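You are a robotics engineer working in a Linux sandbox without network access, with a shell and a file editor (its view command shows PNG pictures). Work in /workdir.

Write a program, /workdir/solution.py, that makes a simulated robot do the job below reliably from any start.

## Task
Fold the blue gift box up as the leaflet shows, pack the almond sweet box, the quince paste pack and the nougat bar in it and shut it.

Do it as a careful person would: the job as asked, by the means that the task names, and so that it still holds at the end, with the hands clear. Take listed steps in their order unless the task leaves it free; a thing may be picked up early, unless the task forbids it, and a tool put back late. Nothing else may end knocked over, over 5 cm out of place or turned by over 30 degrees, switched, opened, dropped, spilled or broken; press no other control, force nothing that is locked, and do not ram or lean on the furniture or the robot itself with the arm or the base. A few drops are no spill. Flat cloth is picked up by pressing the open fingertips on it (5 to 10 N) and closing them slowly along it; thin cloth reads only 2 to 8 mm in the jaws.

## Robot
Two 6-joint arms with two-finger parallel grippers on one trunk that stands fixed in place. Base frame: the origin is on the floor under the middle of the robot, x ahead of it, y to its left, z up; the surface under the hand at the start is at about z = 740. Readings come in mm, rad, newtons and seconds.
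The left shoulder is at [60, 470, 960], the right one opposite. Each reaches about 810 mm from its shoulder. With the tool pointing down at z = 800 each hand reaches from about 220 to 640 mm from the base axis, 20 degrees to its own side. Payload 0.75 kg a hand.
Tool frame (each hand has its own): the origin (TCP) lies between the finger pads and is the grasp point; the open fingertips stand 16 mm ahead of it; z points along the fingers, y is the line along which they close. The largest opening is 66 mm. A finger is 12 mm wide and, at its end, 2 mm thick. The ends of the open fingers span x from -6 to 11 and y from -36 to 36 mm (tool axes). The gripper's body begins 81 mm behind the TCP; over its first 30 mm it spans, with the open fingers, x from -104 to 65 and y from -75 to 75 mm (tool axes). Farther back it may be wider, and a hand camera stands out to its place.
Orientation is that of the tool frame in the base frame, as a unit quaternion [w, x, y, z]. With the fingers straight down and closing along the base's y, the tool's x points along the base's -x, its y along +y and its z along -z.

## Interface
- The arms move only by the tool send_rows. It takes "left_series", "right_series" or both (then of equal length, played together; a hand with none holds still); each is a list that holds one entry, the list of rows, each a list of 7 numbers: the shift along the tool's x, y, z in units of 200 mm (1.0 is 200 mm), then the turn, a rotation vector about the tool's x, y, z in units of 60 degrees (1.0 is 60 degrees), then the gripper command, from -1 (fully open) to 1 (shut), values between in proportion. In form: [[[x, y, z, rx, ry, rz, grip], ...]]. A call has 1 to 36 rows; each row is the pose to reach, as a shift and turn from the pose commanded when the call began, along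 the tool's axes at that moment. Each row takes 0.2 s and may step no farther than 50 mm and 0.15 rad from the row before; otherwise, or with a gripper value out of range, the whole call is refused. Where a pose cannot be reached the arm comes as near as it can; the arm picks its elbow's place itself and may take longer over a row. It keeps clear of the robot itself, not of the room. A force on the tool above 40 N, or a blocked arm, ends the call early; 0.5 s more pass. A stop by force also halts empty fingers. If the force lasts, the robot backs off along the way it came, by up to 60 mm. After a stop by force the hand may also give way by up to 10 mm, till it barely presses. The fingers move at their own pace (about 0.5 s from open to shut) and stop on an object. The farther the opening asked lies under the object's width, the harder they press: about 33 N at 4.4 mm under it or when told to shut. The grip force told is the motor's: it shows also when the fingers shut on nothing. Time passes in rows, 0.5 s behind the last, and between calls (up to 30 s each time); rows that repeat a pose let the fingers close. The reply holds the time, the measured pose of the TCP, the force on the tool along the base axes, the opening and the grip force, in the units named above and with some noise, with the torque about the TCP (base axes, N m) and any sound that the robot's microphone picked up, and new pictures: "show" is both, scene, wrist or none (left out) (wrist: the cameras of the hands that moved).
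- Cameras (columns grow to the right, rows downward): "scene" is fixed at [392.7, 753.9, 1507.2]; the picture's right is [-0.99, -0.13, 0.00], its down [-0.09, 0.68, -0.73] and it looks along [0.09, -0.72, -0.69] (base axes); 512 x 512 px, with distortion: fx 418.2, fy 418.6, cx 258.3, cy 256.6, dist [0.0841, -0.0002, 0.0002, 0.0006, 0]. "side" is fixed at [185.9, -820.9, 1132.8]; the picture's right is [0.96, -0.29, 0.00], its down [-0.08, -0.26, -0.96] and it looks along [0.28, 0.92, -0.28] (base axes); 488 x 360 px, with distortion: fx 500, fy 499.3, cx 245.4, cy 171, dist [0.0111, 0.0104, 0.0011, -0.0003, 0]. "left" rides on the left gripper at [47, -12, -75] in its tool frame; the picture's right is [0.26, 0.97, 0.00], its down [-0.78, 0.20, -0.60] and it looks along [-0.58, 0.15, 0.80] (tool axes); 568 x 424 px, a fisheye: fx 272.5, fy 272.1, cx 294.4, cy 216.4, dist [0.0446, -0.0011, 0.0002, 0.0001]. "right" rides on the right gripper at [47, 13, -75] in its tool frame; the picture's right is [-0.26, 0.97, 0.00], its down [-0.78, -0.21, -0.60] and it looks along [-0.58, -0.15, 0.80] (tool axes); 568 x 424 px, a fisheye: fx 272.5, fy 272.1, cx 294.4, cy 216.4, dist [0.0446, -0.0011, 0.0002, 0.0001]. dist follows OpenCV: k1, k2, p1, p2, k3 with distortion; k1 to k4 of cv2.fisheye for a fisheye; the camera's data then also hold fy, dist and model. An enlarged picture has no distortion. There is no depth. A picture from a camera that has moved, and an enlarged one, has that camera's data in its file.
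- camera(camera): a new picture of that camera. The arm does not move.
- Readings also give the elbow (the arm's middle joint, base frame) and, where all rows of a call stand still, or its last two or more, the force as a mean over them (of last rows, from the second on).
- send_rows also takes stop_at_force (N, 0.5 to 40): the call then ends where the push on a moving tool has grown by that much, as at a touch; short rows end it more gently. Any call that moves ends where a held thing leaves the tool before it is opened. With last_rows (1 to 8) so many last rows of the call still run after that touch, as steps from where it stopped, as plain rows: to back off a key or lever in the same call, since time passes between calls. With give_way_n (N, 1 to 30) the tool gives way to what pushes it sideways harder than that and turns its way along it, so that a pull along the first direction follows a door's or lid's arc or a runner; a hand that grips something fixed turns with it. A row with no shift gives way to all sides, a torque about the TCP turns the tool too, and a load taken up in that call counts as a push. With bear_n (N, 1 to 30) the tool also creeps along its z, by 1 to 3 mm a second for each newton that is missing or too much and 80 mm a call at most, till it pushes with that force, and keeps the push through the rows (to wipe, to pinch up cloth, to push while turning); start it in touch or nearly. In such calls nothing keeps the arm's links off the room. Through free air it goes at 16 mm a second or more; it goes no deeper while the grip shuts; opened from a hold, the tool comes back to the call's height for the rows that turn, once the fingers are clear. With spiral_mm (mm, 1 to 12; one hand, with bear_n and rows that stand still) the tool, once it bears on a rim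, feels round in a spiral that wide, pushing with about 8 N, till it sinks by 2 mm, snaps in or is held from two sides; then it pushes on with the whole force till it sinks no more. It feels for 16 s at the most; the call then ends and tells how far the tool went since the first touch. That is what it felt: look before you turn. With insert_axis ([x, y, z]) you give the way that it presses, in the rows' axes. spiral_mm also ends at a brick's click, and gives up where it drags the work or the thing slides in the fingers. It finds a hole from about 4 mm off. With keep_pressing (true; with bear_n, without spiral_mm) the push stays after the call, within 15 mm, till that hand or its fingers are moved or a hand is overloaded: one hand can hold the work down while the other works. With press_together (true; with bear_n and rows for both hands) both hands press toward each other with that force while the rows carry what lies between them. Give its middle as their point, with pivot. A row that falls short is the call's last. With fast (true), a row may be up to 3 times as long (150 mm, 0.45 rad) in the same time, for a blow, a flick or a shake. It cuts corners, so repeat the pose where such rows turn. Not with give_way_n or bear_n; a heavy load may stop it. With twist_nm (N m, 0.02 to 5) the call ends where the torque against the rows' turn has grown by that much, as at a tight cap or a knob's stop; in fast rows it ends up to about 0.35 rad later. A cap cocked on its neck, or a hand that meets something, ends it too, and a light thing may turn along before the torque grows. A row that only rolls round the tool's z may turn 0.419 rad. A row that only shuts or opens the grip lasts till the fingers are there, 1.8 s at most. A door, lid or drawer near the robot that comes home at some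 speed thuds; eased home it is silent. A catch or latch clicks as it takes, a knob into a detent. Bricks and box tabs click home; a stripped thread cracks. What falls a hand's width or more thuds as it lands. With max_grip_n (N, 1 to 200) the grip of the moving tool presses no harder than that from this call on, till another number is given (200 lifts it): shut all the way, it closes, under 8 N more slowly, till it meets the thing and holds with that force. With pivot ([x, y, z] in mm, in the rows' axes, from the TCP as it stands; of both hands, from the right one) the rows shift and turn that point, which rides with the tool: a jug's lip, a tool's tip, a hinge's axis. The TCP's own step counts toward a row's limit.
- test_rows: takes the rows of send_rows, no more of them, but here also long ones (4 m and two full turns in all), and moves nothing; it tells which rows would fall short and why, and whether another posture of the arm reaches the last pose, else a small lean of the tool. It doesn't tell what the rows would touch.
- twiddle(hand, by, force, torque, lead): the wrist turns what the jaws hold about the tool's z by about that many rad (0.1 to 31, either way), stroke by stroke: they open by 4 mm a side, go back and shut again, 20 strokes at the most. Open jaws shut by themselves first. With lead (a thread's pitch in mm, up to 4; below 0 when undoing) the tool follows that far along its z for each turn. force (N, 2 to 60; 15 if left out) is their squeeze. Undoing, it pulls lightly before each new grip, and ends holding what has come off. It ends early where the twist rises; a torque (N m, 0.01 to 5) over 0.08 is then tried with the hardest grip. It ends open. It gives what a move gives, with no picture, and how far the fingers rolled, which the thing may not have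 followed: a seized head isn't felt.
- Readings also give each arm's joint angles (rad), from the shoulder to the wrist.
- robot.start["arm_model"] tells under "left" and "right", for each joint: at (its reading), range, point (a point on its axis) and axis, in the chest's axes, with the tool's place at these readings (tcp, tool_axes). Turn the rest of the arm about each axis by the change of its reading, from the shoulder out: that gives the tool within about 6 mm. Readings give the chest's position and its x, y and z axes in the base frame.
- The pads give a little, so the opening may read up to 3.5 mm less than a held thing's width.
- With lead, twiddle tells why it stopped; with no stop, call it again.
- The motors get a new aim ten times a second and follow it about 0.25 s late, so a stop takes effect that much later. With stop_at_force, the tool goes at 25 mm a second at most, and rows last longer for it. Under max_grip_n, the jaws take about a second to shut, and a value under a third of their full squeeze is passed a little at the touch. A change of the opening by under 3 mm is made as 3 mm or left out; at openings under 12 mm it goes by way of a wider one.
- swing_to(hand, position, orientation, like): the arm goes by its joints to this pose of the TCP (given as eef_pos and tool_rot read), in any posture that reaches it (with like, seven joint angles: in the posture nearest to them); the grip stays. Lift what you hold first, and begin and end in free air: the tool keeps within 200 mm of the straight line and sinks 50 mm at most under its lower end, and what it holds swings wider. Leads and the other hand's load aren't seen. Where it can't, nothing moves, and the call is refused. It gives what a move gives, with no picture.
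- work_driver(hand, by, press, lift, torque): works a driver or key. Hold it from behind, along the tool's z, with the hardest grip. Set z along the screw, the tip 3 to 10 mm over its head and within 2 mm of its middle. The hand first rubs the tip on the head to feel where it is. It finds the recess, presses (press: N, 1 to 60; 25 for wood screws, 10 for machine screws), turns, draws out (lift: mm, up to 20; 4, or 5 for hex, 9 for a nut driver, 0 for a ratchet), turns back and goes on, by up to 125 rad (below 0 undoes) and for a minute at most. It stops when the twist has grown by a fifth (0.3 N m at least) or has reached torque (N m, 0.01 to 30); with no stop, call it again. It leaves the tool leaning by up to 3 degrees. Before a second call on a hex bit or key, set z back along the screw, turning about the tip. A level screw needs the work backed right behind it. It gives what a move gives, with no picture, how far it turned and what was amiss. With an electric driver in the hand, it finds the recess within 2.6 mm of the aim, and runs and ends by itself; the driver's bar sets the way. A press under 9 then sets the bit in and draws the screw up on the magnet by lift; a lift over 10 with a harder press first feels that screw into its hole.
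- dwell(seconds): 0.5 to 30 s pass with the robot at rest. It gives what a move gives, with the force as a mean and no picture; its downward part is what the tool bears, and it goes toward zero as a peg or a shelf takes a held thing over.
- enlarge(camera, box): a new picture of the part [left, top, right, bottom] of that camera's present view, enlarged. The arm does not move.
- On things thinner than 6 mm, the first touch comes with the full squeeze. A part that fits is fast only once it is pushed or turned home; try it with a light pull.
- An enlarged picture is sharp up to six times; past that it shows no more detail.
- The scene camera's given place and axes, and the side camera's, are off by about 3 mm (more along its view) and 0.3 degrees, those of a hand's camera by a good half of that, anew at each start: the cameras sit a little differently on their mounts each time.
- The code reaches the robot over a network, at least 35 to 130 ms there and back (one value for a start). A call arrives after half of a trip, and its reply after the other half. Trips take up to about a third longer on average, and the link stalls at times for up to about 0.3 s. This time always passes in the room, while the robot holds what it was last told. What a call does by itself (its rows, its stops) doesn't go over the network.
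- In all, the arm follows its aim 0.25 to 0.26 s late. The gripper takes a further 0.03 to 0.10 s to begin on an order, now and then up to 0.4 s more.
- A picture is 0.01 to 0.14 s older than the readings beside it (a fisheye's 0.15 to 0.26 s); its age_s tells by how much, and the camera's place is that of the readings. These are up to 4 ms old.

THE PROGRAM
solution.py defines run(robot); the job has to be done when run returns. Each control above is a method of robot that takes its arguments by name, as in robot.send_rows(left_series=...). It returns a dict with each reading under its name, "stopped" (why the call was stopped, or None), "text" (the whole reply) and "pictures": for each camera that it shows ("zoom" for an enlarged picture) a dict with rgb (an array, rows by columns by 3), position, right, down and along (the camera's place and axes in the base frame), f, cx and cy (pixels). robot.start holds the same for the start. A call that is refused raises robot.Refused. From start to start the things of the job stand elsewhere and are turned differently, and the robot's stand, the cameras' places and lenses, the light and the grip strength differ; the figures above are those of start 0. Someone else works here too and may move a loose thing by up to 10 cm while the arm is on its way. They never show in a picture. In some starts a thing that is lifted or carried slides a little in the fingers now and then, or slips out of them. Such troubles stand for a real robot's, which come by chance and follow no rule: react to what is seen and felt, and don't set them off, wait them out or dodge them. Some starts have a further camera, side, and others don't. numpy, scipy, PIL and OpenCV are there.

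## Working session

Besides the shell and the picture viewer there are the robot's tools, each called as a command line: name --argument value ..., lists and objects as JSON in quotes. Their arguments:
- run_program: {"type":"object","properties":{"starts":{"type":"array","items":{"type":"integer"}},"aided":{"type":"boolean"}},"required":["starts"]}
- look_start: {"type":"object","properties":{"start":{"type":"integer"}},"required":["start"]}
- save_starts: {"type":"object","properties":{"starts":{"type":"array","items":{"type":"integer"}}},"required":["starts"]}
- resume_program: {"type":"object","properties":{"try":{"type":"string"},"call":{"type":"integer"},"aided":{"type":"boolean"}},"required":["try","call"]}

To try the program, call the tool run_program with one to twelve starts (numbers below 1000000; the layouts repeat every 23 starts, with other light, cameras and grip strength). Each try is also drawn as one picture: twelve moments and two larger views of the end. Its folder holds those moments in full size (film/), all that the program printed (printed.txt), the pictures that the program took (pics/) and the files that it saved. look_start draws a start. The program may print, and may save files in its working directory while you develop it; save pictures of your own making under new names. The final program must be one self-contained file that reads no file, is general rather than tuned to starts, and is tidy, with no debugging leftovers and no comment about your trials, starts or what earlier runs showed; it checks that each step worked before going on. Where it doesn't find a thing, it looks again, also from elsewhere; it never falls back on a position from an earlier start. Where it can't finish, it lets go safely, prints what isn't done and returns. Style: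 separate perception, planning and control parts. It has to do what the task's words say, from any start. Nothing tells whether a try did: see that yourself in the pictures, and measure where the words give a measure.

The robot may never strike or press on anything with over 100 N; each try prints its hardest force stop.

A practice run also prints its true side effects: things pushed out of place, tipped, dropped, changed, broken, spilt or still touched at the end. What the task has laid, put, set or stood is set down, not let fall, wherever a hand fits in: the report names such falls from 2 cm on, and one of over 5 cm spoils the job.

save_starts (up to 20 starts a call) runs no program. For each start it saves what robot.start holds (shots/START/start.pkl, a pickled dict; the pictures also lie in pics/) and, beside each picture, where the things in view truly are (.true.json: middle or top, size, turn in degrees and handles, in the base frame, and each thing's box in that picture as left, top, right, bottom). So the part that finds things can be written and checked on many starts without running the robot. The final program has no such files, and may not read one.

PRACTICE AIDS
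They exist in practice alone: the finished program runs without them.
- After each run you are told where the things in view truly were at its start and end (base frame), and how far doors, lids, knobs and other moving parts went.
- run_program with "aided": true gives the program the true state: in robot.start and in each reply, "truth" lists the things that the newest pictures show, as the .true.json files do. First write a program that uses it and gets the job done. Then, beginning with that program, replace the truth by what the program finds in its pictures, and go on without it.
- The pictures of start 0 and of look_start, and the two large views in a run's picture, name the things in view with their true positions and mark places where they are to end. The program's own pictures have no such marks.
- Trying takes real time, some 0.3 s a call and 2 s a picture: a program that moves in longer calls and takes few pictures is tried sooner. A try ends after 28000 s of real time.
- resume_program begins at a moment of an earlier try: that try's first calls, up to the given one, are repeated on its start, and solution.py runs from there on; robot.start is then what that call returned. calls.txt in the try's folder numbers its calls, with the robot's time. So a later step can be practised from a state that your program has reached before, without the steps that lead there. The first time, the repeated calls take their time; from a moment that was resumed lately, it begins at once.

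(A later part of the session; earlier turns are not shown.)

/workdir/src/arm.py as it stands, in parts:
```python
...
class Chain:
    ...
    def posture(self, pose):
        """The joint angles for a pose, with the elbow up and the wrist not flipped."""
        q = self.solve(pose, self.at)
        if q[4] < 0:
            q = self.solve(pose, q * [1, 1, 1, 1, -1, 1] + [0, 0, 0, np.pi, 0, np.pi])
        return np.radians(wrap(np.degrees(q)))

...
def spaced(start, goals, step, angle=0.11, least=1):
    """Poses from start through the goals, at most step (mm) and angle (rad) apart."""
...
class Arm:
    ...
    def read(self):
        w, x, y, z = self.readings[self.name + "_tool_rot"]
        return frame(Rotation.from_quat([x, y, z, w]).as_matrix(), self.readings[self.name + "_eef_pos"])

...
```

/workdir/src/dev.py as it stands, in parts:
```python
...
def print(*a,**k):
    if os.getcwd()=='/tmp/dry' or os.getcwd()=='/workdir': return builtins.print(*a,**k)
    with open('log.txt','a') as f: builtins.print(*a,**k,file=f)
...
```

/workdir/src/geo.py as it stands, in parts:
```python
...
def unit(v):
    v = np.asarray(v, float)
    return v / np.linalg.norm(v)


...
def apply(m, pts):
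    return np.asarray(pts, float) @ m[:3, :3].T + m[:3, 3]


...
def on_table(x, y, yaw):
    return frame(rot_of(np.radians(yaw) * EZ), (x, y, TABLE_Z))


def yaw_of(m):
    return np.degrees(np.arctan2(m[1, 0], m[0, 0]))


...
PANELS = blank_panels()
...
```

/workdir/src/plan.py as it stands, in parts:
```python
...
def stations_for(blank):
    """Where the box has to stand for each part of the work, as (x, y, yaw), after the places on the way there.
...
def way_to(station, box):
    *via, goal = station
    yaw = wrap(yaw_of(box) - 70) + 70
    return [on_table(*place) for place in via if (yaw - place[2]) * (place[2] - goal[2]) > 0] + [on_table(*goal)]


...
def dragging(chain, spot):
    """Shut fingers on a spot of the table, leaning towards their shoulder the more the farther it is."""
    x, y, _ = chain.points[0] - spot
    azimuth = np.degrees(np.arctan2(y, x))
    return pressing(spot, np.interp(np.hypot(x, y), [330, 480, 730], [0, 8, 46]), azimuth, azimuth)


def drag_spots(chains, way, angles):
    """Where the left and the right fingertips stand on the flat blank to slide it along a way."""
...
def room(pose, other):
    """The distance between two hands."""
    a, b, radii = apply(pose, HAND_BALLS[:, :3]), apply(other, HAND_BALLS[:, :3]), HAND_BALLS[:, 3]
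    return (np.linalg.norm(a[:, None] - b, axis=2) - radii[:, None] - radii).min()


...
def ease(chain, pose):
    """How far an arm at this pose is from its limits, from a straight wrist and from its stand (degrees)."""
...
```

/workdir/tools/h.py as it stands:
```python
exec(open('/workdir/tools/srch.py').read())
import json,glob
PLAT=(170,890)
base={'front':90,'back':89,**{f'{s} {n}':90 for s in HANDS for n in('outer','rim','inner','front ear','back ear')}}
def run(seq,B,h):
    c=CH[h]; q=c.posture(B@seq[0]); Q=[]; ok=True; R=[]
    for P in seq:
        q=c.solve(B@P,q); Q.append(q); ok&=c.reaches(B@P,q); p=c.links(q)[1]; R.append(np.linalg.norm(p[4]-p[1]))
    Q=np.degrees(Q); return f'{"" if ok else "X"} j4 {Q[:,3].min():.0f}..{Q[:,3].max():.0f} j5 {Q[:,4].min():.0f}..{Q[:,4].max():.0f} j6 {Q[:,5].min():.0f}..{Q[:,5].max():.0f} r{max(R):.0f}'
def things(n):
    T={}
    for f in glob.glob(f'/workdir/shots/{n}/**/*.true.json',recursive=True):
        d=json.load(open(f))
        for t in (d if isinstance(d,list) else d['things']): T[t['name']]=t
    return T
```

```bash
cd /workdir; for k in 9 12 7; do echo == $k; grep "fold_wing:1[346]" runs/073_start$k/trace.txt | cut -c1-110; done; for k in 0 1 5 8 11; do echo == 071 $k; sed -n '/== 5/,$p' runs/071_start$k/log.txt | cut -c1-140 | head -24; done
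```

```text
== 9
#685 fold_wing:13 r [ 75 -55 127] e [-2  2 -1] F [-2 -4  2] g50/0.6 dB [1 1 0]  lid=-34 RW=118
#686 fold_wing:14 r [ 79 -41 129] e [ 5 -3  0] F [-2 -8  3] g16/0.8 dB [1 1 0]  lid=-25 RW=161
#688 fold_wing:16 r [  67 -102  130] e [-4  2 -1] F [ 4  6 -3] g64/0.2 dB [1 2 0]  RW=95
#736 fold_wing:13 l [ 77  58 128] e [0 1 0] F [ 1  2 -2] g50/0.0 dB [ 1 -1  0]  LW=118 lid=-34
#737 fold_wing:14 l [ 77  41 129] e [4 3 0] F [ 7  2 -4] g17/1.2 dB [ 1 -1  0]  LR=93 LW=159 lid=-24
#739 fold_wing:16 l [ 69 100 131] e [-2 -4  1] F [-5  0  2] g64/0.0 dB [ 1 -1  0]  back=90 LW=78
#750 fold_wing:13 l [ 85  58 126] e [1 1 1] F [ 0  1 -1] g50/0.3 dB [0 0 0]  LW=127
#751 fold_wing:14 l [ 84  39 127] e [1 2 0] F [ 6  2 -2] g13/0.7 dB [0 0 0]  LW=167
#753 fold_wing:16 l [ 77 101 128] e [-1 -4 -1] F [-6  0  2] g64/0.1 dB [ 0 -1  0]  LW=100
== 12
#751 fold_wing:13 r [ 76 -57 129] e [-1  0  0] F [-4 -7  2] g50/0.5 dB [3 3 0]  lid=-34 RW=117
#752 fold_wing:14 r [ 81 -41 128] e [ 7 -3 -1] F [-3 -8  2] g17/0.7 dB [3 6 1]  lid=-24 RR=91 RW=158
#754 fold_wing:16 r [  67 -101  130] e [-3  4 -1] F [ 3  6 -4] g64/0.1 dB [3 6 1]  RW=95
#798 fold_wing:13 l [ 76  57 129] e [-1  0  0] F [-4  2 -2] g50/0.1 dB [0 1 0]  LW=120 lid=-35
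#799 fold_wing:14 l [ 77  41 128] e [ 3  3 -1] F [ 4  2 -3] g16/1.1 dB [0 1 0]  LW=162 lid=-24 tuck=52
#801 fold_wing:16 l [ 70 101 131] e [-1 -4  1] F [-5  0  2] g64/0.1 dB [0 0 0]  LW=81
#812 fold_wing:13 l [ 84  59 127] e [-1  2  1] F [-3  1 -1] g50/0.2 dB [-1  1 -1]  LW=126
#813 fold_wing:14 l [ 85  40 126] e [2 3 0] F [ 7  1 -4] g13/0.1 dB [-1  1 -1]  LW=167
#815 fold_wing:16 l [ 79 102 129] e [ 0 -3  1] F [-5  1  2] g64/0.1 dB [-1  1 -1]  LW=100
== 7
#699 fold_wing:13 r [ 76 -57 128] e [-1  0  0] F [-5 -7  3] g50/0.2 dB [-1  0  0]  lid=-34 RW=119
#700 fold_wing:14 r [ 78 -39 127] e [ 5 -1 -2] F [-3 -6  2] g18/3.0 dB [-1  0  0]  lid=-26 RW=161
#702 fold_wing:16 r [  70 -102  130] e [-1  3 -1] F [ 3  6 -5] g64/0.0 dB [0 1 1]  back=90 RW=97
#748 fold_wing:13 l [ 76  57 127] e [-1  0 -1] F [-1  2 -2] g50/0.1 dB [-2  2  0]  LW=121 lid=-34
#749 fold_wing:14 l [ 77  42 130] e [3 4 0] F [8 0 0] g18/1.1 dB [-2  2  0]  LW=160 lid=-24 tuck=51
#751 fold_wing:16 l [ 70 101 132] e [-1 -4  1] F [-7  0  2] g64/0.1 dB [-2  2  0]  LW=84
#762 fold_wing:13 l [ 84  59 127] e [0 2 1] F [-3  2  0] g50/0.4 dB [-4  1  0]  LW=125 lid=-32
#763 fold_wing:14 l [ 84  40 126] e [ 1  3 -1] F [ 8  1 -2] g15/0.8 dB [-4  1  0]  LW=164 lid=-30
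#765 fold_wing:16 l [ 79 102 129] e [ 1 -3  1] F [-7  0  3] g64/0.1 dB [-4  1  0]  LW=84
#776 fold_wing:13 l [ 87  59 125] e [-1  2  0] F [-1  1 -1] g50/0.1 dB [-4  1  0]  LW=126
#777 fold_wing:14 l [ 87  39 125] e [1 2 0] F [ 5 -1  0] g15/0.4 dB [-4  1  0]  LW=164
#779 fold_wing:16 l [ 81 102 127] e [ 0 -2 -1] F [-6  0  2] g64/0.1 dB [-4  1 -1]  LW=98
== 071 0
== 5 t=1290
#633 340,105,-12 0.96  e(1 0 0) 
#668 341,106,-11 0.96  e(2 -1 -0) RW=96
#691 341,106,-11 0.98  e(1 -1 0) 
#715 342,105,-11 0.97  e(2 -2 0) 
== 6 t=1530
#724 through:2 l [ 87.1 -14.1 189.2] F [ 8 -5  1] g60/0.1 dB [-2  2  0]  back=91 LW=96 lid=-15 RI=88 tuck=69
#725 through:2 l [ 42.6 -14.8 169.6] F [ 7 -4  3] g60/0.3 dB [-2  2  0]  lid=5 tuck=87
#726 through:2 l [ 25.5 -14.9 151. ] F [ 4 -4  3] g48/0.9 dB [-2  2  0]  front=90 lid=14 tuck=111
#727 through:2 l [ 22.5 -14.8 138.8] F [-7  3  4] g41/1.5 dB [-2  2  0]  lid=18 tuck=130
#728 through:2 l [ -5.9 -10.4 113.7] F [ 6 -5  0] g39/2.6 dB [-4  5  0]  lid=37 RFE=90
#729 through:2 l [-15.1 -10.4 100.3] F [ 3 -3  1] g39/2.3 dB [-4  5  0]  lid=49
#730 through:2 l [-21.7 -10.9  87.1] F [-1  1  5] g39/2.8 dB [-3  4  0]  lid=61
#731 through:2 l [-35.1 -13.6  82. ] F [ 1 -1  0] g66/0.5 dB [-4  2  0]  lid=63 tuck=105
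#732 through:2 l [-44.7 -14.1  59. ] F [-3  4  3] g66/0.3 dB [-5  1  0]  lid=89 tuck=91
#733 shut_lid:28 l [-44.9 -14.2  56.1] F [0 2 8] g66/0.4 dB [-5  1  0]  lid=91 tuck=88
#735 shut_lid:30 l [-48.6 -13.2 106.3] F [ 0  0 -3] g66/0.0 dB [-5  2  0]  
#747 337,108,-11 0.90x4  e(-1 -0 0) 
== 7 t=1618
== 071 1
== 5 t=1386
   glance 0.87 18751
#671 343,105,-10 0.96  e(2 1 0) 
#704 345,106,-10 0.95  e(2 0 -0) RW=97
#729 346,102,-10 0.97  e(1 1 -1) 
#752 347,99,-10 0.97  e(2 -1 -0) 
== 6 t=1632
   glance 0.88 8012
#761 through:2 l [ 87.6 -14.8 190.4] F [10 -6  2] g60/0.0 dB [-1  3  0]  back=91 LW=96 lid=-13 RBE=90 RI=89 RR=90 tuck=64
#762 through:2 l [ 44.3 -14.6 170.8] F [ 7 -4  3] g60/0.6 dB [-1  3  0]  lid=5 tuck=83
#763 through:2 l [ 25.9 -14.9 153.2] F [ 6 -2  4] g48/1.2 dB [-1  3  0]  front=90 lid=14 tuck=107
#764 through:2 l [ 22.2 -15.4 139.4] F [-8  2  3] g41/1.1 dB [-1  3  0]  lid=18 RW=94 tuck=127
#765 through:2 l [ -7.4 -13.3 114.7] F [ 3 -4  2] g40/2.1 dB [-2  4  0]  lid=38 RFE=90
#766 through:2 l [-16.9 -13.3 100.6] F [ 3 -4  1] g40/2.7 dB [-2  4  0]  lid=50
#767 through:2 l [-24.1 -14.   84.7] F [1 2 2] g41/2.3 dB [-3  4  0]  lid=63 tuck=123
#768 through:2 l [-35.6 -15.1  84.4] F [ 2  0 -1] g66/0.1 dB [-4  2  0]  lid=60 tuck=105
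#769 through:2 l [-45.9 -16.4  58.7] F [-4  5  4] g66/0.0 dB [-4  2  0]  lid=89 tuck=91
#770 shut_lid:28 l [-46.3 -15.8  57.7] F [ 1 -3  5] g66/0.1 dB [-4  2  0]  
#772 shut_lid:30 l [-46.1 -15.4 105.8] F [ 1 -1 -3] g66/0.0 dB [-5  2  0]  lid=91 tuck=88
#785 342,102,-9 0.90x4  e(-0 1 0) 
== 7 t=1723
== 071 5
== 5 t=1300
#656 339,104,-11 0.96  e(1 -2 0) front=90
#692 340,104,-11 0.96  e(2 -2 0) RW=95
#714 340,105,-10 0.97  e(2 -2 0) 
#736 341,105,-10 0.97  e(2 -2 0) 
== 6 t=1538
#745 through:2 l [ 87.6 -14.2 189.6] F [ 9 -4  2] g60/0.1 dB [-2  2  0]  back=91 LW=79 lid=-14 RI=88 tuck=67
#746 through:2 l [ 43.  -14.6 171.9] F [ 7 -4  4] g60/0.1 dB [-2  2  0]  lid=5 tuck=84
#747 through:2 l [ 25.4 -14.7 153.9] F [ 5 -4  4] g48/1.2 dB [-2  2  0]  lid=14 tuck=110
#748 through:2 l [ 21.5 -15.2 138.8] F [-7  3  3] g40/0.8 dB [-2  2  0]  lid=16 tuck=128
#749 through:2 l [ -1.1 -10.2 119.1] F [ 7 -4  4] g40/2.6 dB [-5  4  0]  LW=84 lid=28 RFE=90 tuck=133
#750 through:2 l [ -8.6 -12.8 110.8] F [ 4 -3  7] g41/4.5 dB [-16   2   1]  tuck=138
#751 through:2 l [-12.6 -13.3  95.5] F [ 5 -1 10] g41/5.6 dB [-30   2   1]  tuck=130
#752 through:2 l [-37.4 -15.   82.5] F [0 1 0] g66/1.2 dB [-51   0  -2]  lid=21 tuck=81
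#753 through:2 l [-35.2 -18.9  77. ] F [-5 10 20] g66/1.2 dB [-54   0  -2]  tuck=91
#754 shut_lid:28 l [-35.4 -19.1  77. ] F [ 0  4 30] g66/0.9 dB [-54   0  -2]  
#756 shut_lid:30 l [-45.9 -14.1 107.5] F [ 0  1 -4] g66/0.1 dB [-66   4   0]  lid=6 tuck=78
   stop 760 row 14 (left hand): the force on the tool passed its limit at 43
Trying to fold the panel 'lid': stopped in row 14 (left hand): the force on the tool passed its limit at 43 N (the readings are from after t
#776 254,141,42 0.77x4  e(17 16 -8) t26 LW=128(-48) lid=-1(+31) RW=74(+21) tuck=42(-22)
   glance 0.63 19118
Trying to fold the panel 'lid': the box seems to have been moved
#793 213,141,48 0.75x4  e(-10 46 -0) t27 LW=128(-55) lid=-1(+25) RW=74(+17) tuck=42(-9)
   glance 0.87 18839
== 071 8
== 5 t=1261
#637 342,105,-11 0.93  e(1 -0 0) 
#669 343,104,-11 0.93  e(0 -1 -0) lid=-29 RW=95
#692 343,103,-11 0.97  e(1 -0 -0) 
#716 343,102,-11 0.96  e(1 -1 -0) 
== 6 t=1495
#725 through:2 l [ 86.9 -12.6 186.7] F [10 -5  2] g60/0.0 dB [-1  1  0]  back=91 LW=96 lid=-12 RI=88 tuck=66
#726 through:2 l [ 41.7 -12.6 168. ] F [ 8 -3  4] g61/0.4 dB [-1  1  0]  lid=8 tuck=83
#727 through:2 l [ 23.8 -12.5 149.8] F [ 5 -1  3] g48/1.1 dB [-1  1  0]  front=91 lid=17 tuck=108
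#728 through:2 l [ 18.7 -13.4 135.3] F [-10   2   3] g40/1.4 dB [-1  1  0]  lid=21 tuck=127
#729 through:2 l [ -8.8  -9.7 112.8] F [ 5 -5  2] g40/1.3 dB [-1  2  0]  lid=39 tuck=124
#730 through:2 l [-18.2  -9.2  98. ] F [ 4 -4  1] g41/2.7 dB [-1  2  0]  lid=52
#731 through:2 l [-23.9  -9.2  84.9] F [ 0 -1  5] g41/3.0 dB [-1  2  0]  lid=62 tuck=121
#732 through:2 l [-39.3 -10.7  79.8] F [-1  2  0] g66/0.8 dB [-4  0  0]  lid=65 tuck=105
#733 through:2 l [-48.  -11.3  58. ] F [-4  6  4] g66/0.5 dB [-4  0  0]  lid=88 tuck=91
#734 shut_lid:28 l [-48.3 -10.9  55.2] F [-3  4  9] g66/0.5 dB [-4  0  0]  lid=91 tuck=88
#736 shut_lid:30 l [-51.5 -12.9 103.7] F [ 0  1 -3] g66/0.0 dB [-4  0  0]  
#748 338,104,-11 0.90x4  e(-1 1 -0) 
== 7 t=1586
== 071 11
== 5 t=1286
#657 343,106,-11 0.96  e(2 0 0) 
#691 344,108,-10 0.95  e(1 -0 -0) RW=90
#715 345,107,-10 0.98  e(1 -0 -0) 
#738 346,106,-10 0.97  e(2 -1 -0) 
#752 346,105,-10 0.96  e(2 -1 -0) 
== 6 t=1559
#761 through:2 l [ 87.3 -15.2 189.6] F [11 -5  2] g60/0.1 dB [-2  2  0]  back=90 LW=97 lid=-15 RI=90 RR=90 tuck=68
#762 through:2 l [ 43.8 -15.4 170.4] F [ 8 -5  3] g60/0.8 dB [-2  2  0]  lid=4 tuck=87
#763 through:2 l [ 25.6 -15.1 151. ] F [ 6 -3  3] g48/1.3 dB [-2  2  0]  front=90 lid=13 tuck=111
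#764 through:2 l [ 21.  -15.2 137.6] F [-8  3  4] g41/1.3 dB [-2  2  0]  lid=18 tuck=130
#765 through:2 l [ -6.4 -11.1 114.2] F [ 5 -5  0] g40/2.1 dB [-3  4  0]  lid=36 RFE=90
#766 through:2 l [-15.4 -11.5 100.3] F [ 3 -4  2] g40/2.2 dB [-3  4  0]  lid=48
#767 through:2 l [-20.4 -12.5  85.9] F [0 1 5] g40/2.8 dB [-3  3  0]  lid=60
#768 through:2 l [-35.4 -13.9  82.7] F [ 0  1 -2] g66/0.1 dB [-4  2  0]  tuck=95
#769 through:2 l [-44.1 -15.3  62.2] F [-7  8  8] g66/0.1 dB [-4  1  0]  lid=85 tuck=60
#770 shut_lid:28 l [-44.4 -15.6  60.9] F [ 0  0 19] g66/0.2 dB [-4  1  0]  tuck=51
#772 shut_lid:30 l [-46.6 -14.9 106.8] F [ 1  0 -3] g66/0.0 dB [-8  5 -1]  lid=59 tuck=63
#778 338,113,-12 0.94  e(-1 1 -0) lid=54
#783 through:2 l [-32.7 -12.9 103.7] F [-5  3  1] g60/0.1 dB [ 1 -1  0]  lid=64 tuck=66
#784 through:2 l [-32.8 -14.8 112.5] F [ 2 -4 -1] g60/0.2 dB [ 2 -2  1]  lid=60 tuck=80
#785 through:2 l [-24.  -10.2  98.5] F [-1  0  3] g47/0.3 dB [17  1  0]  lid=65 tuck=84
#786 through:2 l [-20.  -11.   90.9] F [-5  4  2] g40/0.3 dB [22  2  1]  lid=66 tuck=88
#787 through:2 l [-20.6 -11.   90. ] F [-2  5  2] g40/1.1 dB [22  2  1]  
```

```bash
cd /workdir; for k in 9 12; do echo == $k; grep -v "^   \(far\|item \|lump\)" runs/073_start$k/log.txt | cut -c1-150; done
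```

```text
== 9
views 13 [3.9 2.  1.9 2.7 1.4 2.3 1.7 3.8 5.3 3.4 2.1 5.8 3.7] [326.8  50.3] 23.6
#51 328,51,24 0.98 G [-5.2 -0.2 -0.5] e(0 0 -0) 
== 0 t=96
#70 343,146,-11 0.99  e(-2 -0 0) 
#88 347,134,-11 0.98  e(-2 -0 -0) 
#107 342,156,-15 0.99  e(-1 -0 0) 
#126 343,157,-14 0.98  e(-2 0 -0) LI=22
#145 343,157,-14 0.98  e(-2 -0 -0) RI=23
   stop 156 row 19 (right hand): the force on the tool passed its limit at 4
Trying to fold the panel 'front': stopped in row 19 (right hand): the force on the tool passed its limit at 40 N (the readings are from after the stop
#169 345,135,48 0.98  e(-1 2 0) 
#188 371,109,84 0.98  e(-0 2 0) 
#207 380,107,89 0.98  e(-0 1 0) 
#228 379,103,89 0.98  e(0 1 -0) front=18
#247 379,102,89 0.98  e(-0 1 -0) tuck=22
== 1 t=405
#270 379,102,89 0.98  e(-1 1 0) front=93 LFE=-35
#299 377,110,88 0.97  e(1 1 0) back=93 LBE=-42 lid=-33 RBE=-42(+14) tuck=10
== 2 t=546
#315 365,219,159 0.97  e(3 0 1) RFE=-35(-6)
#338 365,221,159 0.97  e(3 -0 1) back=82 LBE=-42(+9) RBE=89
#354 367,219,158 0.98  e(2 -0 0) front=83 LBE=-42(+10) RFE=86
#366 367,220,158 0.98  e(2 -1 0) LBE=-42(+15)
#381 366,220,158 0.98  e(1 -1 0) LBE=-42(+20)
   pinch 8.8
   ! 389 heard: click, click
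   down [ -4.3 -85.5   5.9] [ 4.  -2.2 10.6] 9.2 7.9
#396 369,221,158 0.98  e(-1 -1 0) back=88(-5) front=88(+4) LBE=-42(+19) RI=100(-4)
#408 368,222,158 0.98  e(1 -1 0) LBE=-42(+18) RI=86(+8)
== 3 t=815
#429 404,134,-13 0.93  e(1 -1 2) RO=90 RR=92
#451 408,128,-14 0.95  e(0 -2 1) LBE=83
#467 407,128,-13 0.95  e(1 -1 1) LFE=88
#479 407,129,-13 0.96  e(0 0 1) LO=41
#493 408,129,-12 0.95  e(1 0 1) LI=27 LO=50
   pinch 9.2
   ! 501 heard: click, click
   down [ 5.9 88.2  6.7] [ 0.8  1.8 18. ] 9.2 6.5
#508 408,131,-12 0.97  e(1 -2 2) LI=98 LO=90 LR=81
#520 409,132,-12 0.97  e(0 -1 1) LI=86 LR=94
== 4 t=1094
#543 336,111,50 0.97  e(1 1 -0) LBE=90
   items [('a', 4.0, -39.0, 12.0, 0, 0), ('q', -268.0, -384.0, 21.0, 39, 0), ('n', -212.0, -440.0, 22.0, 49, 0)]
#575 336,111,50 0.96  e(2 1 -0) 
   items [('a', 4.0, -39.0, 12.0, 0, 0), ('q', 2.0, 40.0, 12.0, -1, 0), ('n', -212.0, -440.0, 22.0, 49, 0)]
#607 336,111,50 0.96  e(2 1 -0) 
   items [('a', 4.0, -42.0, 12.0, 0, 0), ('q', 3.0, 45.0, 12.0, -1, 0), ('n', 5.0, 2.0, 13.0, 0, 0)]
#646 336,112,50 0.95  e(2 2 -0) 
== 5 t=1310
#665 339,109,-10 0.94  e(-0 -0 0) 
#699 341,110,-9 0.92  e(1 -0 1) RW=95
#722 340,109,-9 0.95  e(-1 -0 0) 
#746 341,107,-9 0.93  e(0 -0 0) 
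#760 341,106,-9 0.92  e(0 -1 0) 
== 6 t=1596
#791 349,114,-6 0.87x4  e(-2 1 0) LW=100 lid=91 tuck=88
== 7 t=1684
== 12
views 13 [3.4 0.9 1.3 1.8 1.2 1.4 1.2 2.2 0.5 2.  2.5 1.3 1.8] [406.  133.9] 19.2
#51 406,135,19 0.98 G [ 4.3 -0.4  0.1] e(0 -0 -0) 
== 0 t=97
#70 347,176,-1 0.98  e(-1 -1 -0) 
#89 343,182,-4 0.98  e(-1 -1 0) 
#109 343,184,-4 0.98  e(-1 0 0) LI=21
#128 343,184,-4 0.98  e(-2 -1 -0) RI=21
   stop 139 row 16 (right hand): the force on the tool passed its limit at 4
Trying to fold the panel 'front': stopped in row 16 (right hand): the force on the tool passed its limit at 40 N (the readings are from after the stop
#152 343,172,42 0.98  e(-1 0 0) 
   stop 163 row 9 (right hand): the force on the tool passed its limit at 40
Trying to fold the panel 'front': stopped in row 9 (right hand): the force on the tool passed its limit at 40 N (the readings are from after the stop)
#176 353,146,65 0.98  e(-1 0 -0) 
#195 379,143,83 0.98  e(-0 1 -0) 
#214 383,141,88 0.98  e(-0 0 0) 
#232 383,140,88 0.98  e(-1 0 -0) front=22
#250 383,139,88 0.98  e(-0 0 -0) tuck=24
== 1 t=424
#271 383,140,88 0.97  e(-1 1 -0) front=96 LFE=-42
#286 385,105,90 0.98  e(-1 1 -0) 
#316 381,114,90 0.96  e(1 1 0) back=92 LBE=-42 lid=-34(+5) RBE=-42(+24) tuck=9
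== 2 t=586
#333 366,217,159 0.97  e(3 0 0) RBE=-42(+30) RFE=-42(-5)
#356 365,218,159 0.97  e(4 1 0) back=81 LI=21(+12) RBE=91
#372 366,218,159 0.97  e(3 -0 0) front=88 LI=21(+10) RFE=87
#385 366,218,159 0.98  e(3 -1 1) 
#399 367,217,159 0.97  e(1 -0 0) 
   pinch 12.6
   hard 8.4
   ! 406 heard: click, click
   down [ -5.4 -84.8   4.2] [-0.9 -3.7 12. ] 9.0 6.9
#413 369,216,159 0.98  e(-0 0 0) back=88(-5) lid=-32(+8) RI=98
#424 368,217,159 0.98  e(1 -0 0) RI=86(+9)
== 3 t=858
#444 404,133,-14 0.93  e(1 -2 1) RO=90 RR=92
#466 409,128,-16 0.95  e(2 -3 1) LBE=84
#487 396,136,-13 0.95  e(0 -1 1) 
#513 398,138,-12 0.95  e(1 -2 0) LFE=92
#527 398,140,-12 0.95  e(1 0 0) LO=42
#541 398,140,-12 0.95  e(1 -0 0) LI=27 LO=51
   pinch 12.4
   hard 8.4
   ! 548 heard: click, click
   down [ 7.3 85.2  7.5] [-2.5 -3.1 22.8] 9.2 7.5
#555 398,140,-12 0.96  e(1 -1 0) LI=98 LO=90 LR=82
#566 397,140,-12 0.96  e(0 -1 0) LI=86 LR=93
== 4 t=1205
#587 339,110,50 0.97  e(1 1 0) LBE=90
   items [('a', 2.0, -37.0, 12.0, 0, 0), ('q', -180.0, -322.0, 21.0, 4, 0), ('n', -193.0, -244.0, 22.0, 14, 0)]
#619 339,110,50 0.97  e(2 1 0) 
Trying to pack the quince paste pack: stopped in row 2 (right hand): the held thing left the tool; the commanded pose is now the measured one
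#644 339,110,50 0.97  e(1 1 0) 
   items [('a', 2.0, -37.0, 12.0, 0, 0), ('q', 4.0, 42.0, 12.0, 1, 0), ('n', -193.0, -244.0, 22.0, 14, 0)]
#677 339,110,50 0.97  e(2 0 0) 
   items [('a', 1.0, -41.0, 12.0, 1, 0), ('q', 3.0, 46.0, 12.0, 2, 0), ('n', 4.0, 5.0, 13.0, 0, 0)]
#710 341,113,50 0.95  e(1 1 0) 
== 5 t=1472
#729 339,105,-11 0.95  e(0 -2 1) 
#765 343,106,-10 0.94  e(1 -1 0) lid=-28 RW=95
#785 342,104,-10 0.96  e(0 -2 0) 
#808 344,102,-10 0.96  e(1 -1 1) 
#822 343,101,-10 0.95  e(0 -3 0) 
== 6 t=1758
#852 354,109,-10 0.86x4  e(-2 -0 0) LW=99 lid=91 tuck=88(+8)
== 7 t=1851
```

```bash
cd /workdir; for k in 9 12; do echo == $k; awk -F'[# ]' '$2>=129 && $2<=170' runs/073_start$k/trace.txt | grep -v pry | cut -c1-110; done; for k in 10 12; do echo == $k; grep "pick\|put_in\|put_back\|find_in" runs/073_start$k/trace.txt | sed -n '8,22p' | cut -c1-110; done; grep -n "^ *1\(39\|17\|56\)\b" runs/073_start12/calls.txt | cut -c1-300; sed -n '139,140p' runs/073_start12/calls.txt | cut -c1-400
```

```text
== 9
#149 drag:7 l [118  73  12] e [1 0 2] F [2 0 2] g0/26.3 dB [2 0 0]  
#150 drag:8 l [115  72   5] e [-1 -1  1] F [-1  1 13] g0/25.8 dB [2 0 0]  
#151 drag:8 l [115  72   4] e [-1 -1  1] F [-2  1 18] g0/25.8 dB [2 0 0]  
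#153 drag:7 r [-43 -71   8] e [ 3 -3 -3] F [ 0 -4  2] g0/23.0 dB [2 0 0]  
#154 drag:8 r [-44 -67   7] e [2 0 1] F [ 0 -7 12] g0/23.4 dB [2 0 0]  
#155 drag:8 r [-44 -67   7] e [2 0 1] F [ 0 -6 18] g0/23.5 dB [2 0 0]  
#158 withdraw:8 l [108  72  32] e [ 1 -1 -3] F [ 1  0 -4] g30/0.1 dB [-10   6  -9]  
#159 withdraw:8 l [108  73  99] e [ 1  0 -1] F [ 0  0 -4] g30/0.0 dB [-10   6  -9]  
#161 withdraw:8 r [-60 -59  35] e [-3  9  2] F [ 9  1 -4] g30/0.2 dB [-11   6  -9]  
#162 withdraw:8 r [-78 -64  93] e [-2  5  0] F [ 8  1 -2] g30/0.0 dB [-11   6  -9]  
== 12
#132 drag:7 l [116  74   9] e [1 1 0] F [0 0 2] g0/21.0 dB [2 1 0]  
#133 drag:8 l [115  74   5] e [0 2 1] F [-5  1 15] g0/20.4 dB [2 1 0]  
#134 drag:8 l [115  75   5] e [0 2 1] F [-1  2 17] g0/21.2 dB [2 1 0]  
#136 drag:7 r [-44 -68  14] e [0 1 2] F [0 0 3] g0/21.4 dB [2 1 0]  
#137 drag:8 r [-45 -68   7] e [0 0 1] F [-3 -7 14] g0/20.9 dB [2 1 0]  
#138 drag:8 r [-45 -68   7] e [0 0 1] F [-3 -8 17] g0/21.0 dB [2 1 0]  
#141 withdraw:8 l [108  72  32] e [ 1 -1 -2] F [-1  0 -3] g30/0.2 dB [ -5   7 -11]  
#142 withdraw:8 l [109  73  98] e [ 2  0 -1] F [ 0  0 -4] g30/0.1 dB [ -5   7 -11]  
#144 withdraw:8 r [-59 -71  32] e [-2  0  1] F [10  2 -4] g30/0.0 dB [ -6   6 -11]  
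#145 withdraw:8 r [-78 -73  91] e [0 1 1] F [ 8  1 -2] g30/0.0 dB [ -6   6 -11]  
#156 drag:7 l [112  73  11] e [0 0 2] F [1 1 2] g0/21.4 dB [1 0 0]  
#157 drag:8 l [112  73   4] e [0 0 1] F [ 0  2 17] g0/21.3 dB [1 0 0]  
#158 drag:8 l [112  73   4] e [0 0 1] F [ 0  3 16] g0/20.7 dB [1 0 0]  
#160 drag:7 r [-43 -72  10] e [-1  0 -2] F [-9 -3  2] g0/20.9 dB [1 0 0]  
#161 drag:8 r [-41 -71   7] e [0 0 1] F [-5 -2 13] g0/21.6 dB [1 0 0]  
#162 drag:8 r [-41 -71   7] e [0 0 1] F [-6 -1 18] g0/20.9 dB [1 0 0]  
#165 withdraw:8 l [113  71  33] e [ 4 -2 -1] F [ 0  1 -4] g30/0.1 dB [-9 12 -8]  
#166 withdraw:8 l [109  72  98] e [ 0 -1 -1] F [ 1  0 -4] g30/0.0 dB [-9 12 -8]  
#168 withdraw:8 r [-59 -63  33] e [-1  2  0] F [10 -4 -3] g30/0.0 dB [-11  10  -7]  
#169 withdraw:8 r [-80 -58  90] e [ 0  0 -2] F [ 9 -3 -3] g30/0.0 dB [-11  10  -7]  
== 10
#583 pick:19 r [-238 -174   81] e [0 1 0] F [-1  0 -4] g40/0.0 dB [-1 -1  0]  
#633 pick:13 r [-243 -170   22] e [0 0 0] F [ 0 -1  2] g58/0.0 dB [-1 -1  0]  
#635 pick:19 r [-242 -169   80] e [ 0  0 -1] F [-1  0 -4] g40/8.3 dB [-1 -1  0]  
#642 put_in:8 r [ 9 40 80] e [-1  0 -1] F [2 0 0] g40/8.4 dB [-1 -1  0]  
#643 put_in:9 r [ 9 43 36] e [-1  3  1] F [1 1 1] g40/8.3 dB [-1 -1  0]  
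#646 put_in:11 r [10 40 16] e [0 0 1] F [-12  -3   5] g40/8.1 dB [-1 -1  0]  
#648 put_in:13 r [ 1 32 84] e [ 1 -2  2] F [ 1  1 -3] g45/0.0 dB [-1 -1  0]  
#685 pick:13 r [-176 -127   23] e [-1  1 -1] F [2 0 2] g48/0.0 dB [-1  0  0]  
#689 pick:19 r [-174 -129   86] e [ 1 -1  2] F [ 1  0 -4] g30/6.5 dB [-1  0  0]  
#696 put_in:8 r [ 8  1 82] e [ 0 -1 -2] F [ 7  2 -1] g30/7.1 dB [-1  0  0]  
#697 put_in:9 r [ 8  2 38] e [0 0 0] F [-2 -1  1] g30/6.6 dB [-1  0  0]  
#698 put_in:11 r [ 9  3 22] e [1 0 3] F [-1  0  3] g30/6.7 dB [-1  0  0]  
#700 put_in:13 r [-1  4 89] e [0 1 2] F [ 1  1 -4] g35/0.0 dB [-1  0  0]  
== 12
#633 pick:19 r [-193 -323   82] e [0 0 0] F [1 0 1] g25/0.0 dB [-2 -1  0]  
#655 pick:13 r [-195 -324   20] e [ 0 -1  1] F [1 1 2] g58/0.1 dB [-1 -1  0]  
#657 pick:19 r [-196 -324   78] e [ 0  0 -1] F [ 0  1 -4] g40/6.7 dB [-1 -1  0]  
#664 put_in:8 r [10 38 79] e [-1 -2 -1] F [-12  -3   1] g40/6.6 dB [-1 -1  0]  
#665 put_in:9 r [12 39 33] e [ 1 -1 -1] F [1 0 2] g40/7.1 dB [-1 -1  0]  
#668 put_in:11 r [11 40 15] e [0 1 1] F [-12  -3   5] g40/7.3 dB [-1 -1  0]  
#670 put_in:13 r [ 1 32 81] e [ 0 -2 -1] F [ 0  1 -3] g45/0.1 dB [-1 -1  0]  
#688 pick:13 r [-207 -246   23] e [ 0 -1  1] F [2 0 2] g48/0.0 dB [-2  0  0]  
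#690 pick:19 r [-208 -244   82] e [0 1 0] F [ 0  0 -4] g30/7.1 dB [-2  0  0]  
#697 put_in:8 r [13  1 81] e [-1 -1 -1] F [-12  -4   1] g30/7.2 dB [-2  0  0]  
#698 put_in:9 r [16  2 34] e [ 3  0 -2] F [1 0 1] g30/6.8 dB [-2  0  0]  
#701 put_in:11 r [16  3 20] e [3 1 4] F [-8 -2  7] g30/7.1 dB [2 0 0]  
#703 put_in:13 r [ 1  3 79] e [-2  1 -5] F [ 1  0 -4] g35/0.1 dB [2 0 0]  lid=-31
117:117 199.8 s send_rows
139:139 236.4 s send_rows
156:156 265.0 s send_rows
139 236.4 s send_rows
140 238.2 s send_rows
```

View /workdir/runs/073_start10/film.png

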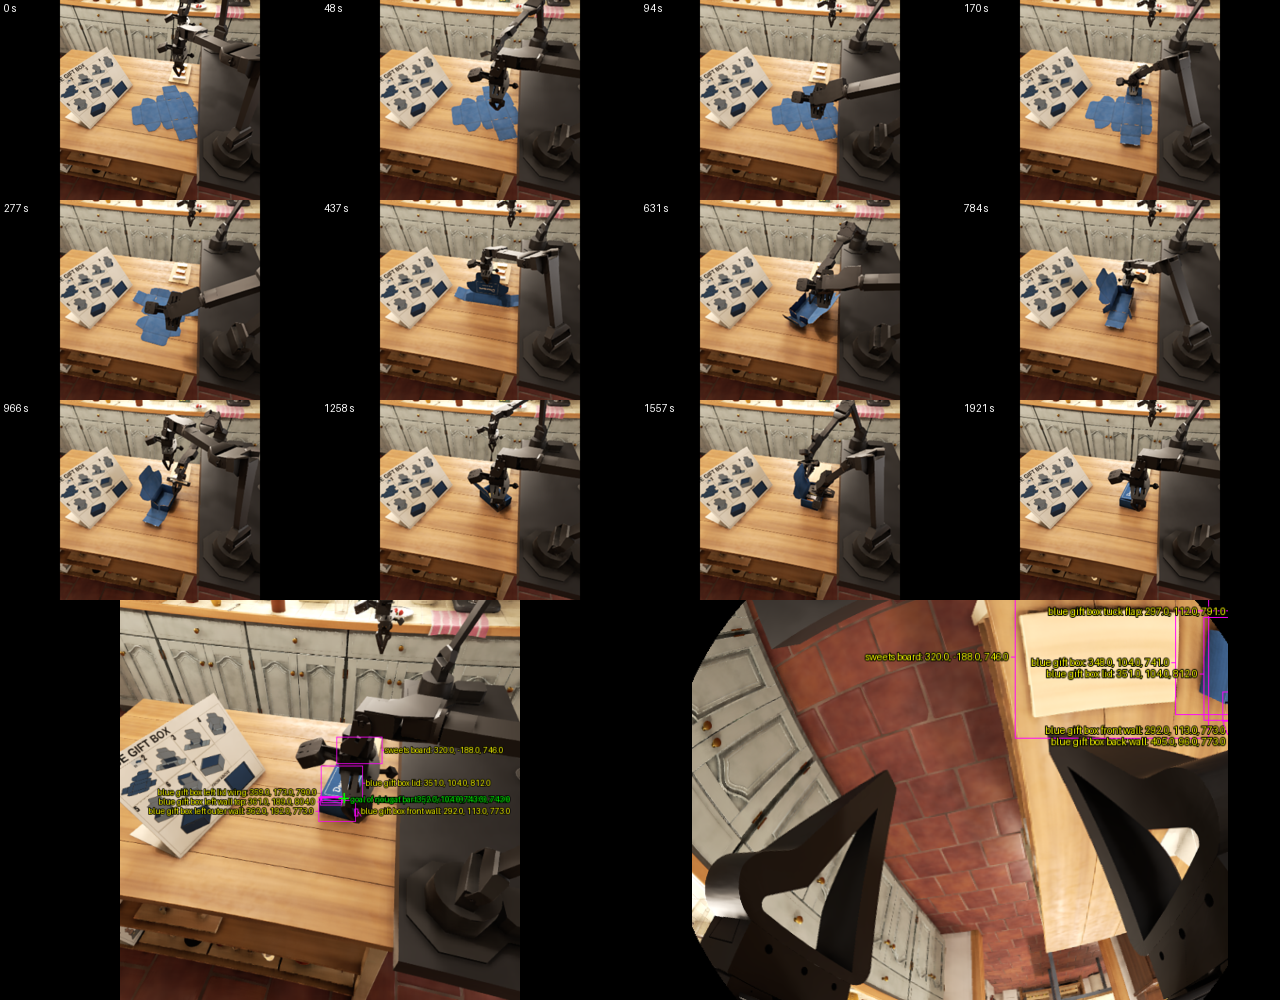

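```bash
cd /workdir; cat > /tmp/t2.py <<'E'
exec(open('/workdir/tools/h.py').read())
K=np.array([80,180,180,60,80,30])*1e3
ch=(CH['left'],CH['right'])
for name,box,left in (('12',(343,184,-4),355),('9',(343,157,-14),269),('10',(331,230,4),402),('7',(346,255,3),470)):
    st=stations_for(on_table(340,left-223,0)); B=on_table(*box); way=[B]+spaced(B,way_to(st['ends'],B),12,.08)
    ang=dict.fromkeys(PANELS,0.); ang['right inner']=22
    sp=drag_spots(ch,way,ang); print(name,sp[:,:2].tolist(),len(way))
    for i in range(0,len(way),3):
        pts=apply(way[i],sp); P=[dragging(c,p) for c,p in zip(ch,pts)]
        d=(apply(way[min(i+1,len(way)-1)],sp)-pts)[1]; rad=unit((pts[1]-ch[1].points[0])*[1,1,0])
        q=ch[1].posture(P[1])
        print('  ',i,round(yaw_of(way[i])),pts[:,:2].round().tolist(),'room %.0f'%room(*P),'ease',[round(ease(c,p)) for c,p in zip(ch,P)],'lean',[round(np.degrees(np.arccos(-p[2,2]))) for p in P],'rad %.1f tan %.1f'%(d@rad,np.cross(rad,d)[2]),np.degrees(q).round())
E
python3 /tmp/t2.py; grep -h "^ *! .*reach" runs/07[13]_start*/log.txt | head; grep -c "stop.*force" runs/071_start*/log.txt
```

```text
12 [[112.0, 74.0], [-46.0, -73.0]] 23
   0 -4 [[460.0, 250.0], [292.0, 114.0]] room 86 ease [25, 12] lean [7, 31] rad -1.5 tan -6.6 [68. 52. 70. -0. 27. -0.]
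   3 9 [[443.0, 273.0], [309.0, 104.0]] room 79 ease [23, 13] lean [5, 30] rad 0.1 tan -6.7 [67. 52. 71. -0. 27. -0.]
   6 21 [[422.0, 292.0], [328.0, 98.0]] room 78 ease [22, 13] lean [4, 30] rad 1.7 tan -6.5 [65. 52. 70. -0. 27. -0.]
   9 34 [[398.0, 303.0], [351.0, 93.0]] room 84 ease [20, 12] lean [3, 31] rad 1.7 tan -9.2 [63. 53. 69. -0. 26. -0.]
   12 47 [[377.0, 302.0], [377.0, 86.0]] room 92 ease [20, 12] lean [2, 32] rad 3.2 tan -8.2 [60. 54. 68. -0. 26. -0.]
   15 60 [[354.0, 293.0], [403.0, 83.0]] room 72 ease [19, 11] lean [1, 34] rad 4.3 tan -6.9 [58. 55. 66. -0. 25. -0.]
   18 73 [[332.0, 279.0], [426.0, 84.0]] room 54 ease [18, 10] lean [0, 36] rad 5.0 tan -5.4 [57. 57. 63. -0. 24. -0.]
   21 86 [[312.0, 257.0], [447.0, 89.0]] room 43 ease [18, 9] lean [0, 38] rad 5.2 tan -3.8 [55. 60. 59. -0. 23. -0.]
9 [[112.0, 74.0], [-46.0, -73.0]] 25
   0 -14 [[470.0, 202.0], [281.0, 97.0]] room 85 ease [25, 7] lean [9, 28] rad -2.7 tan -6.4 [69. 50. 74. -0. 28. -0.]
   3 -1 [[457.0, 229.0], [297.0, 84.0]] room 73 ease [25, 15] lean [7, 27] rad -1.0 tan -6.8 [67. 49. 75. -0. 29. -0.]
   6 12 [[438.0, 252.0], [315.0, 75.0]] room 67 ease [24, 15] lean [6, 26] rad 0.8 tan -6.8 [65. 49. 75. -0. 29. -0.]
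   9 26 [[414.0, 270.0], [335.0, 69.0]] room 70 ease [22, 15] lean [4, 27] rad 2.5 tan -6.4 [63. 50. 75. -0. 29. -0.]
   12 39 [[391.0, 276.0], [360.0, 63.0]] room 81 ease [21, 14] lean [3, 28] rad 2.3 tan -8.9 [61. 50. 74. -0. 28. -0.]
   15 51 [[369.0, 272.0], [386.0, 57.0]] room 69 ease [20, 13] lean [2, 29] rad 3.6 tan -7.8 [58. 51. 72. -0. 27. -0.]
   18 64 [[347.0, 261.0], [411.0, 55.0]] room 52 ease [19, 12] lean [1, 31] rad 4.6 tan -6.4 [56. 53. 70. -0. 26. -0.]
   21 77 [[325.0, 244.0], [433.0, 57.0]] room 41 ease [19, 11] lean [1, 33] rad 5.1 tan -4.8 [55. 55. 67. -0. 25. -0.]
   24 90 [[306.0, 220.0], [453.0, 62.0]] room 36 ease [19, 10] lean [1, 36] rad 0.0 tan 0.0 [54. 57. 63. -0. 24. -0.]
10 [[112.0, 74.0], [-46.0, -73.0]] 21
   0 4 [[438.0, 312.0], [290.0, 154.0]] room 98 ease [22, 10] lean [4, 36] rad -0.0 tan -8.7 [70. 57. 63. -0. 24. -0.]
   3 17 [[423.0, 333.0], [315.0, 146.0]] room 95 ease [21, 10] lean [3, 36] rad 1.8 tan -8.7 [67. 58. 62. -0. 24. -0.]
   6 30 [[405.0, 349.0], [342.0, 143.0]] room 97 ease [20, 10] lean [2, 38] rad -0.4 tan -10.0 [65. 59. 60. -0. 24. -0.]
   9 43 [[384.0, 346.0], [368.0, 131.0]] room 101 ease [19, 9] lean [1, 38] rad 1.3 tan -9.2 [63. 59. 60. -0. 23. -0.]
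   12 56 [[362.0, 336.0], [394.0, 123.0]] room 103 ease [18, 9] lean [0, 39] rad 2.6 tan -8.1 [61. 60. 59. -0. 23. -0.]
   15 69 [[340.0, 320.0], [419.0, 119.0]] room 78 ease [17, 9] lean [0, 40] rad 3.5 tan -6.7 [59. 61. 56. -0. 23. -0.]
   18 81 [[319.0, 297.0], [440.0, 119.0]] room 57 ease [16, 7] lean [0, 42] rad 4.0 tan -5.2 [57. 63. 53. -0. 22. -0.]
7 [[112.0, 74.0], [-46.0, -73.0]] 21
   0 3 [[454.0, 335.0], [304.0, 180.0]] room 110 ease [22, 8] lean [5, 41] rad -0.8 tan -6.6 [69. 62. 55. -0. 23. -0.]
   3 16 [[432.0, 358.0], [322.0, 172.0]] room 107 ease [21, 8] lean [3, 40] rad 1.0 tan -6.5 [68. 62. 55. -0. 23. -0.]
   6 30 [[405.0, 375.0], [342.0, 169.0]] room 107 ease [20, 7] lean [1, 41] rad -2.2 tan -10.8 [66. 63. 54. -0. 22. -0.]
   9 43 [[384.0, 366.0], [368.0, 151.0]] room 106 ease [19, 8] lean [1, 40] rad -0.5 tan -10.1 [64. 62. 55. -0. 23. -0.]
   12 56 [[362.0, 351.0], [394.0, 138.0]] room 113 ease [18, 8] lean [0, 40] rad 0.9 tan -9.0 [61. 62. 55. -0. 23. -0.]
   15 69 [[340.0, 329.0], [419.0, 128.0]] room 84 ease [16, 7] lean [0, 41] rad 1.9 tan -7.7 [59. 63. 54. -0. 23. -0.]
   18 81 [[319.0, 300.0], [440.0, 122.0]] room 58 ease [16, 6] lean [0, 42] rad 2.4 tan -6.2 [57. 64. 52. -0. 22. -0.]
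   ! 62 right hand out of reach, approached as far as the arm can: row 2 (row 2: the arm would mee
   ! 805 left hand out of reach, approached as far as the arm can: row 2 (row 2: the arm would meet
   ! 62 right hand out of reach, approached as far as the arm can: row 7 (row 7: the arm would mee
   ! 117 right hand out of reach, approached as far as the arm can: row 1 (row 1: the arm would mee
runs/071_start0/log.txt:0
runs/071_start1/log.txt:0
runs/071_start10/log.txt:1
runs/071_start11/log.txt:0
runs/071_start12/log.txt:0
runs/071_start3/log.txt:0
runs/071_start4/log.txt:0
runs/071_start5/log.txt:2
runs/071_start6/log.txt:12
runs/071_start7/log.txt:0
runs/071_start8/log.txt:0
runs/071_start9/log.txt:0
```

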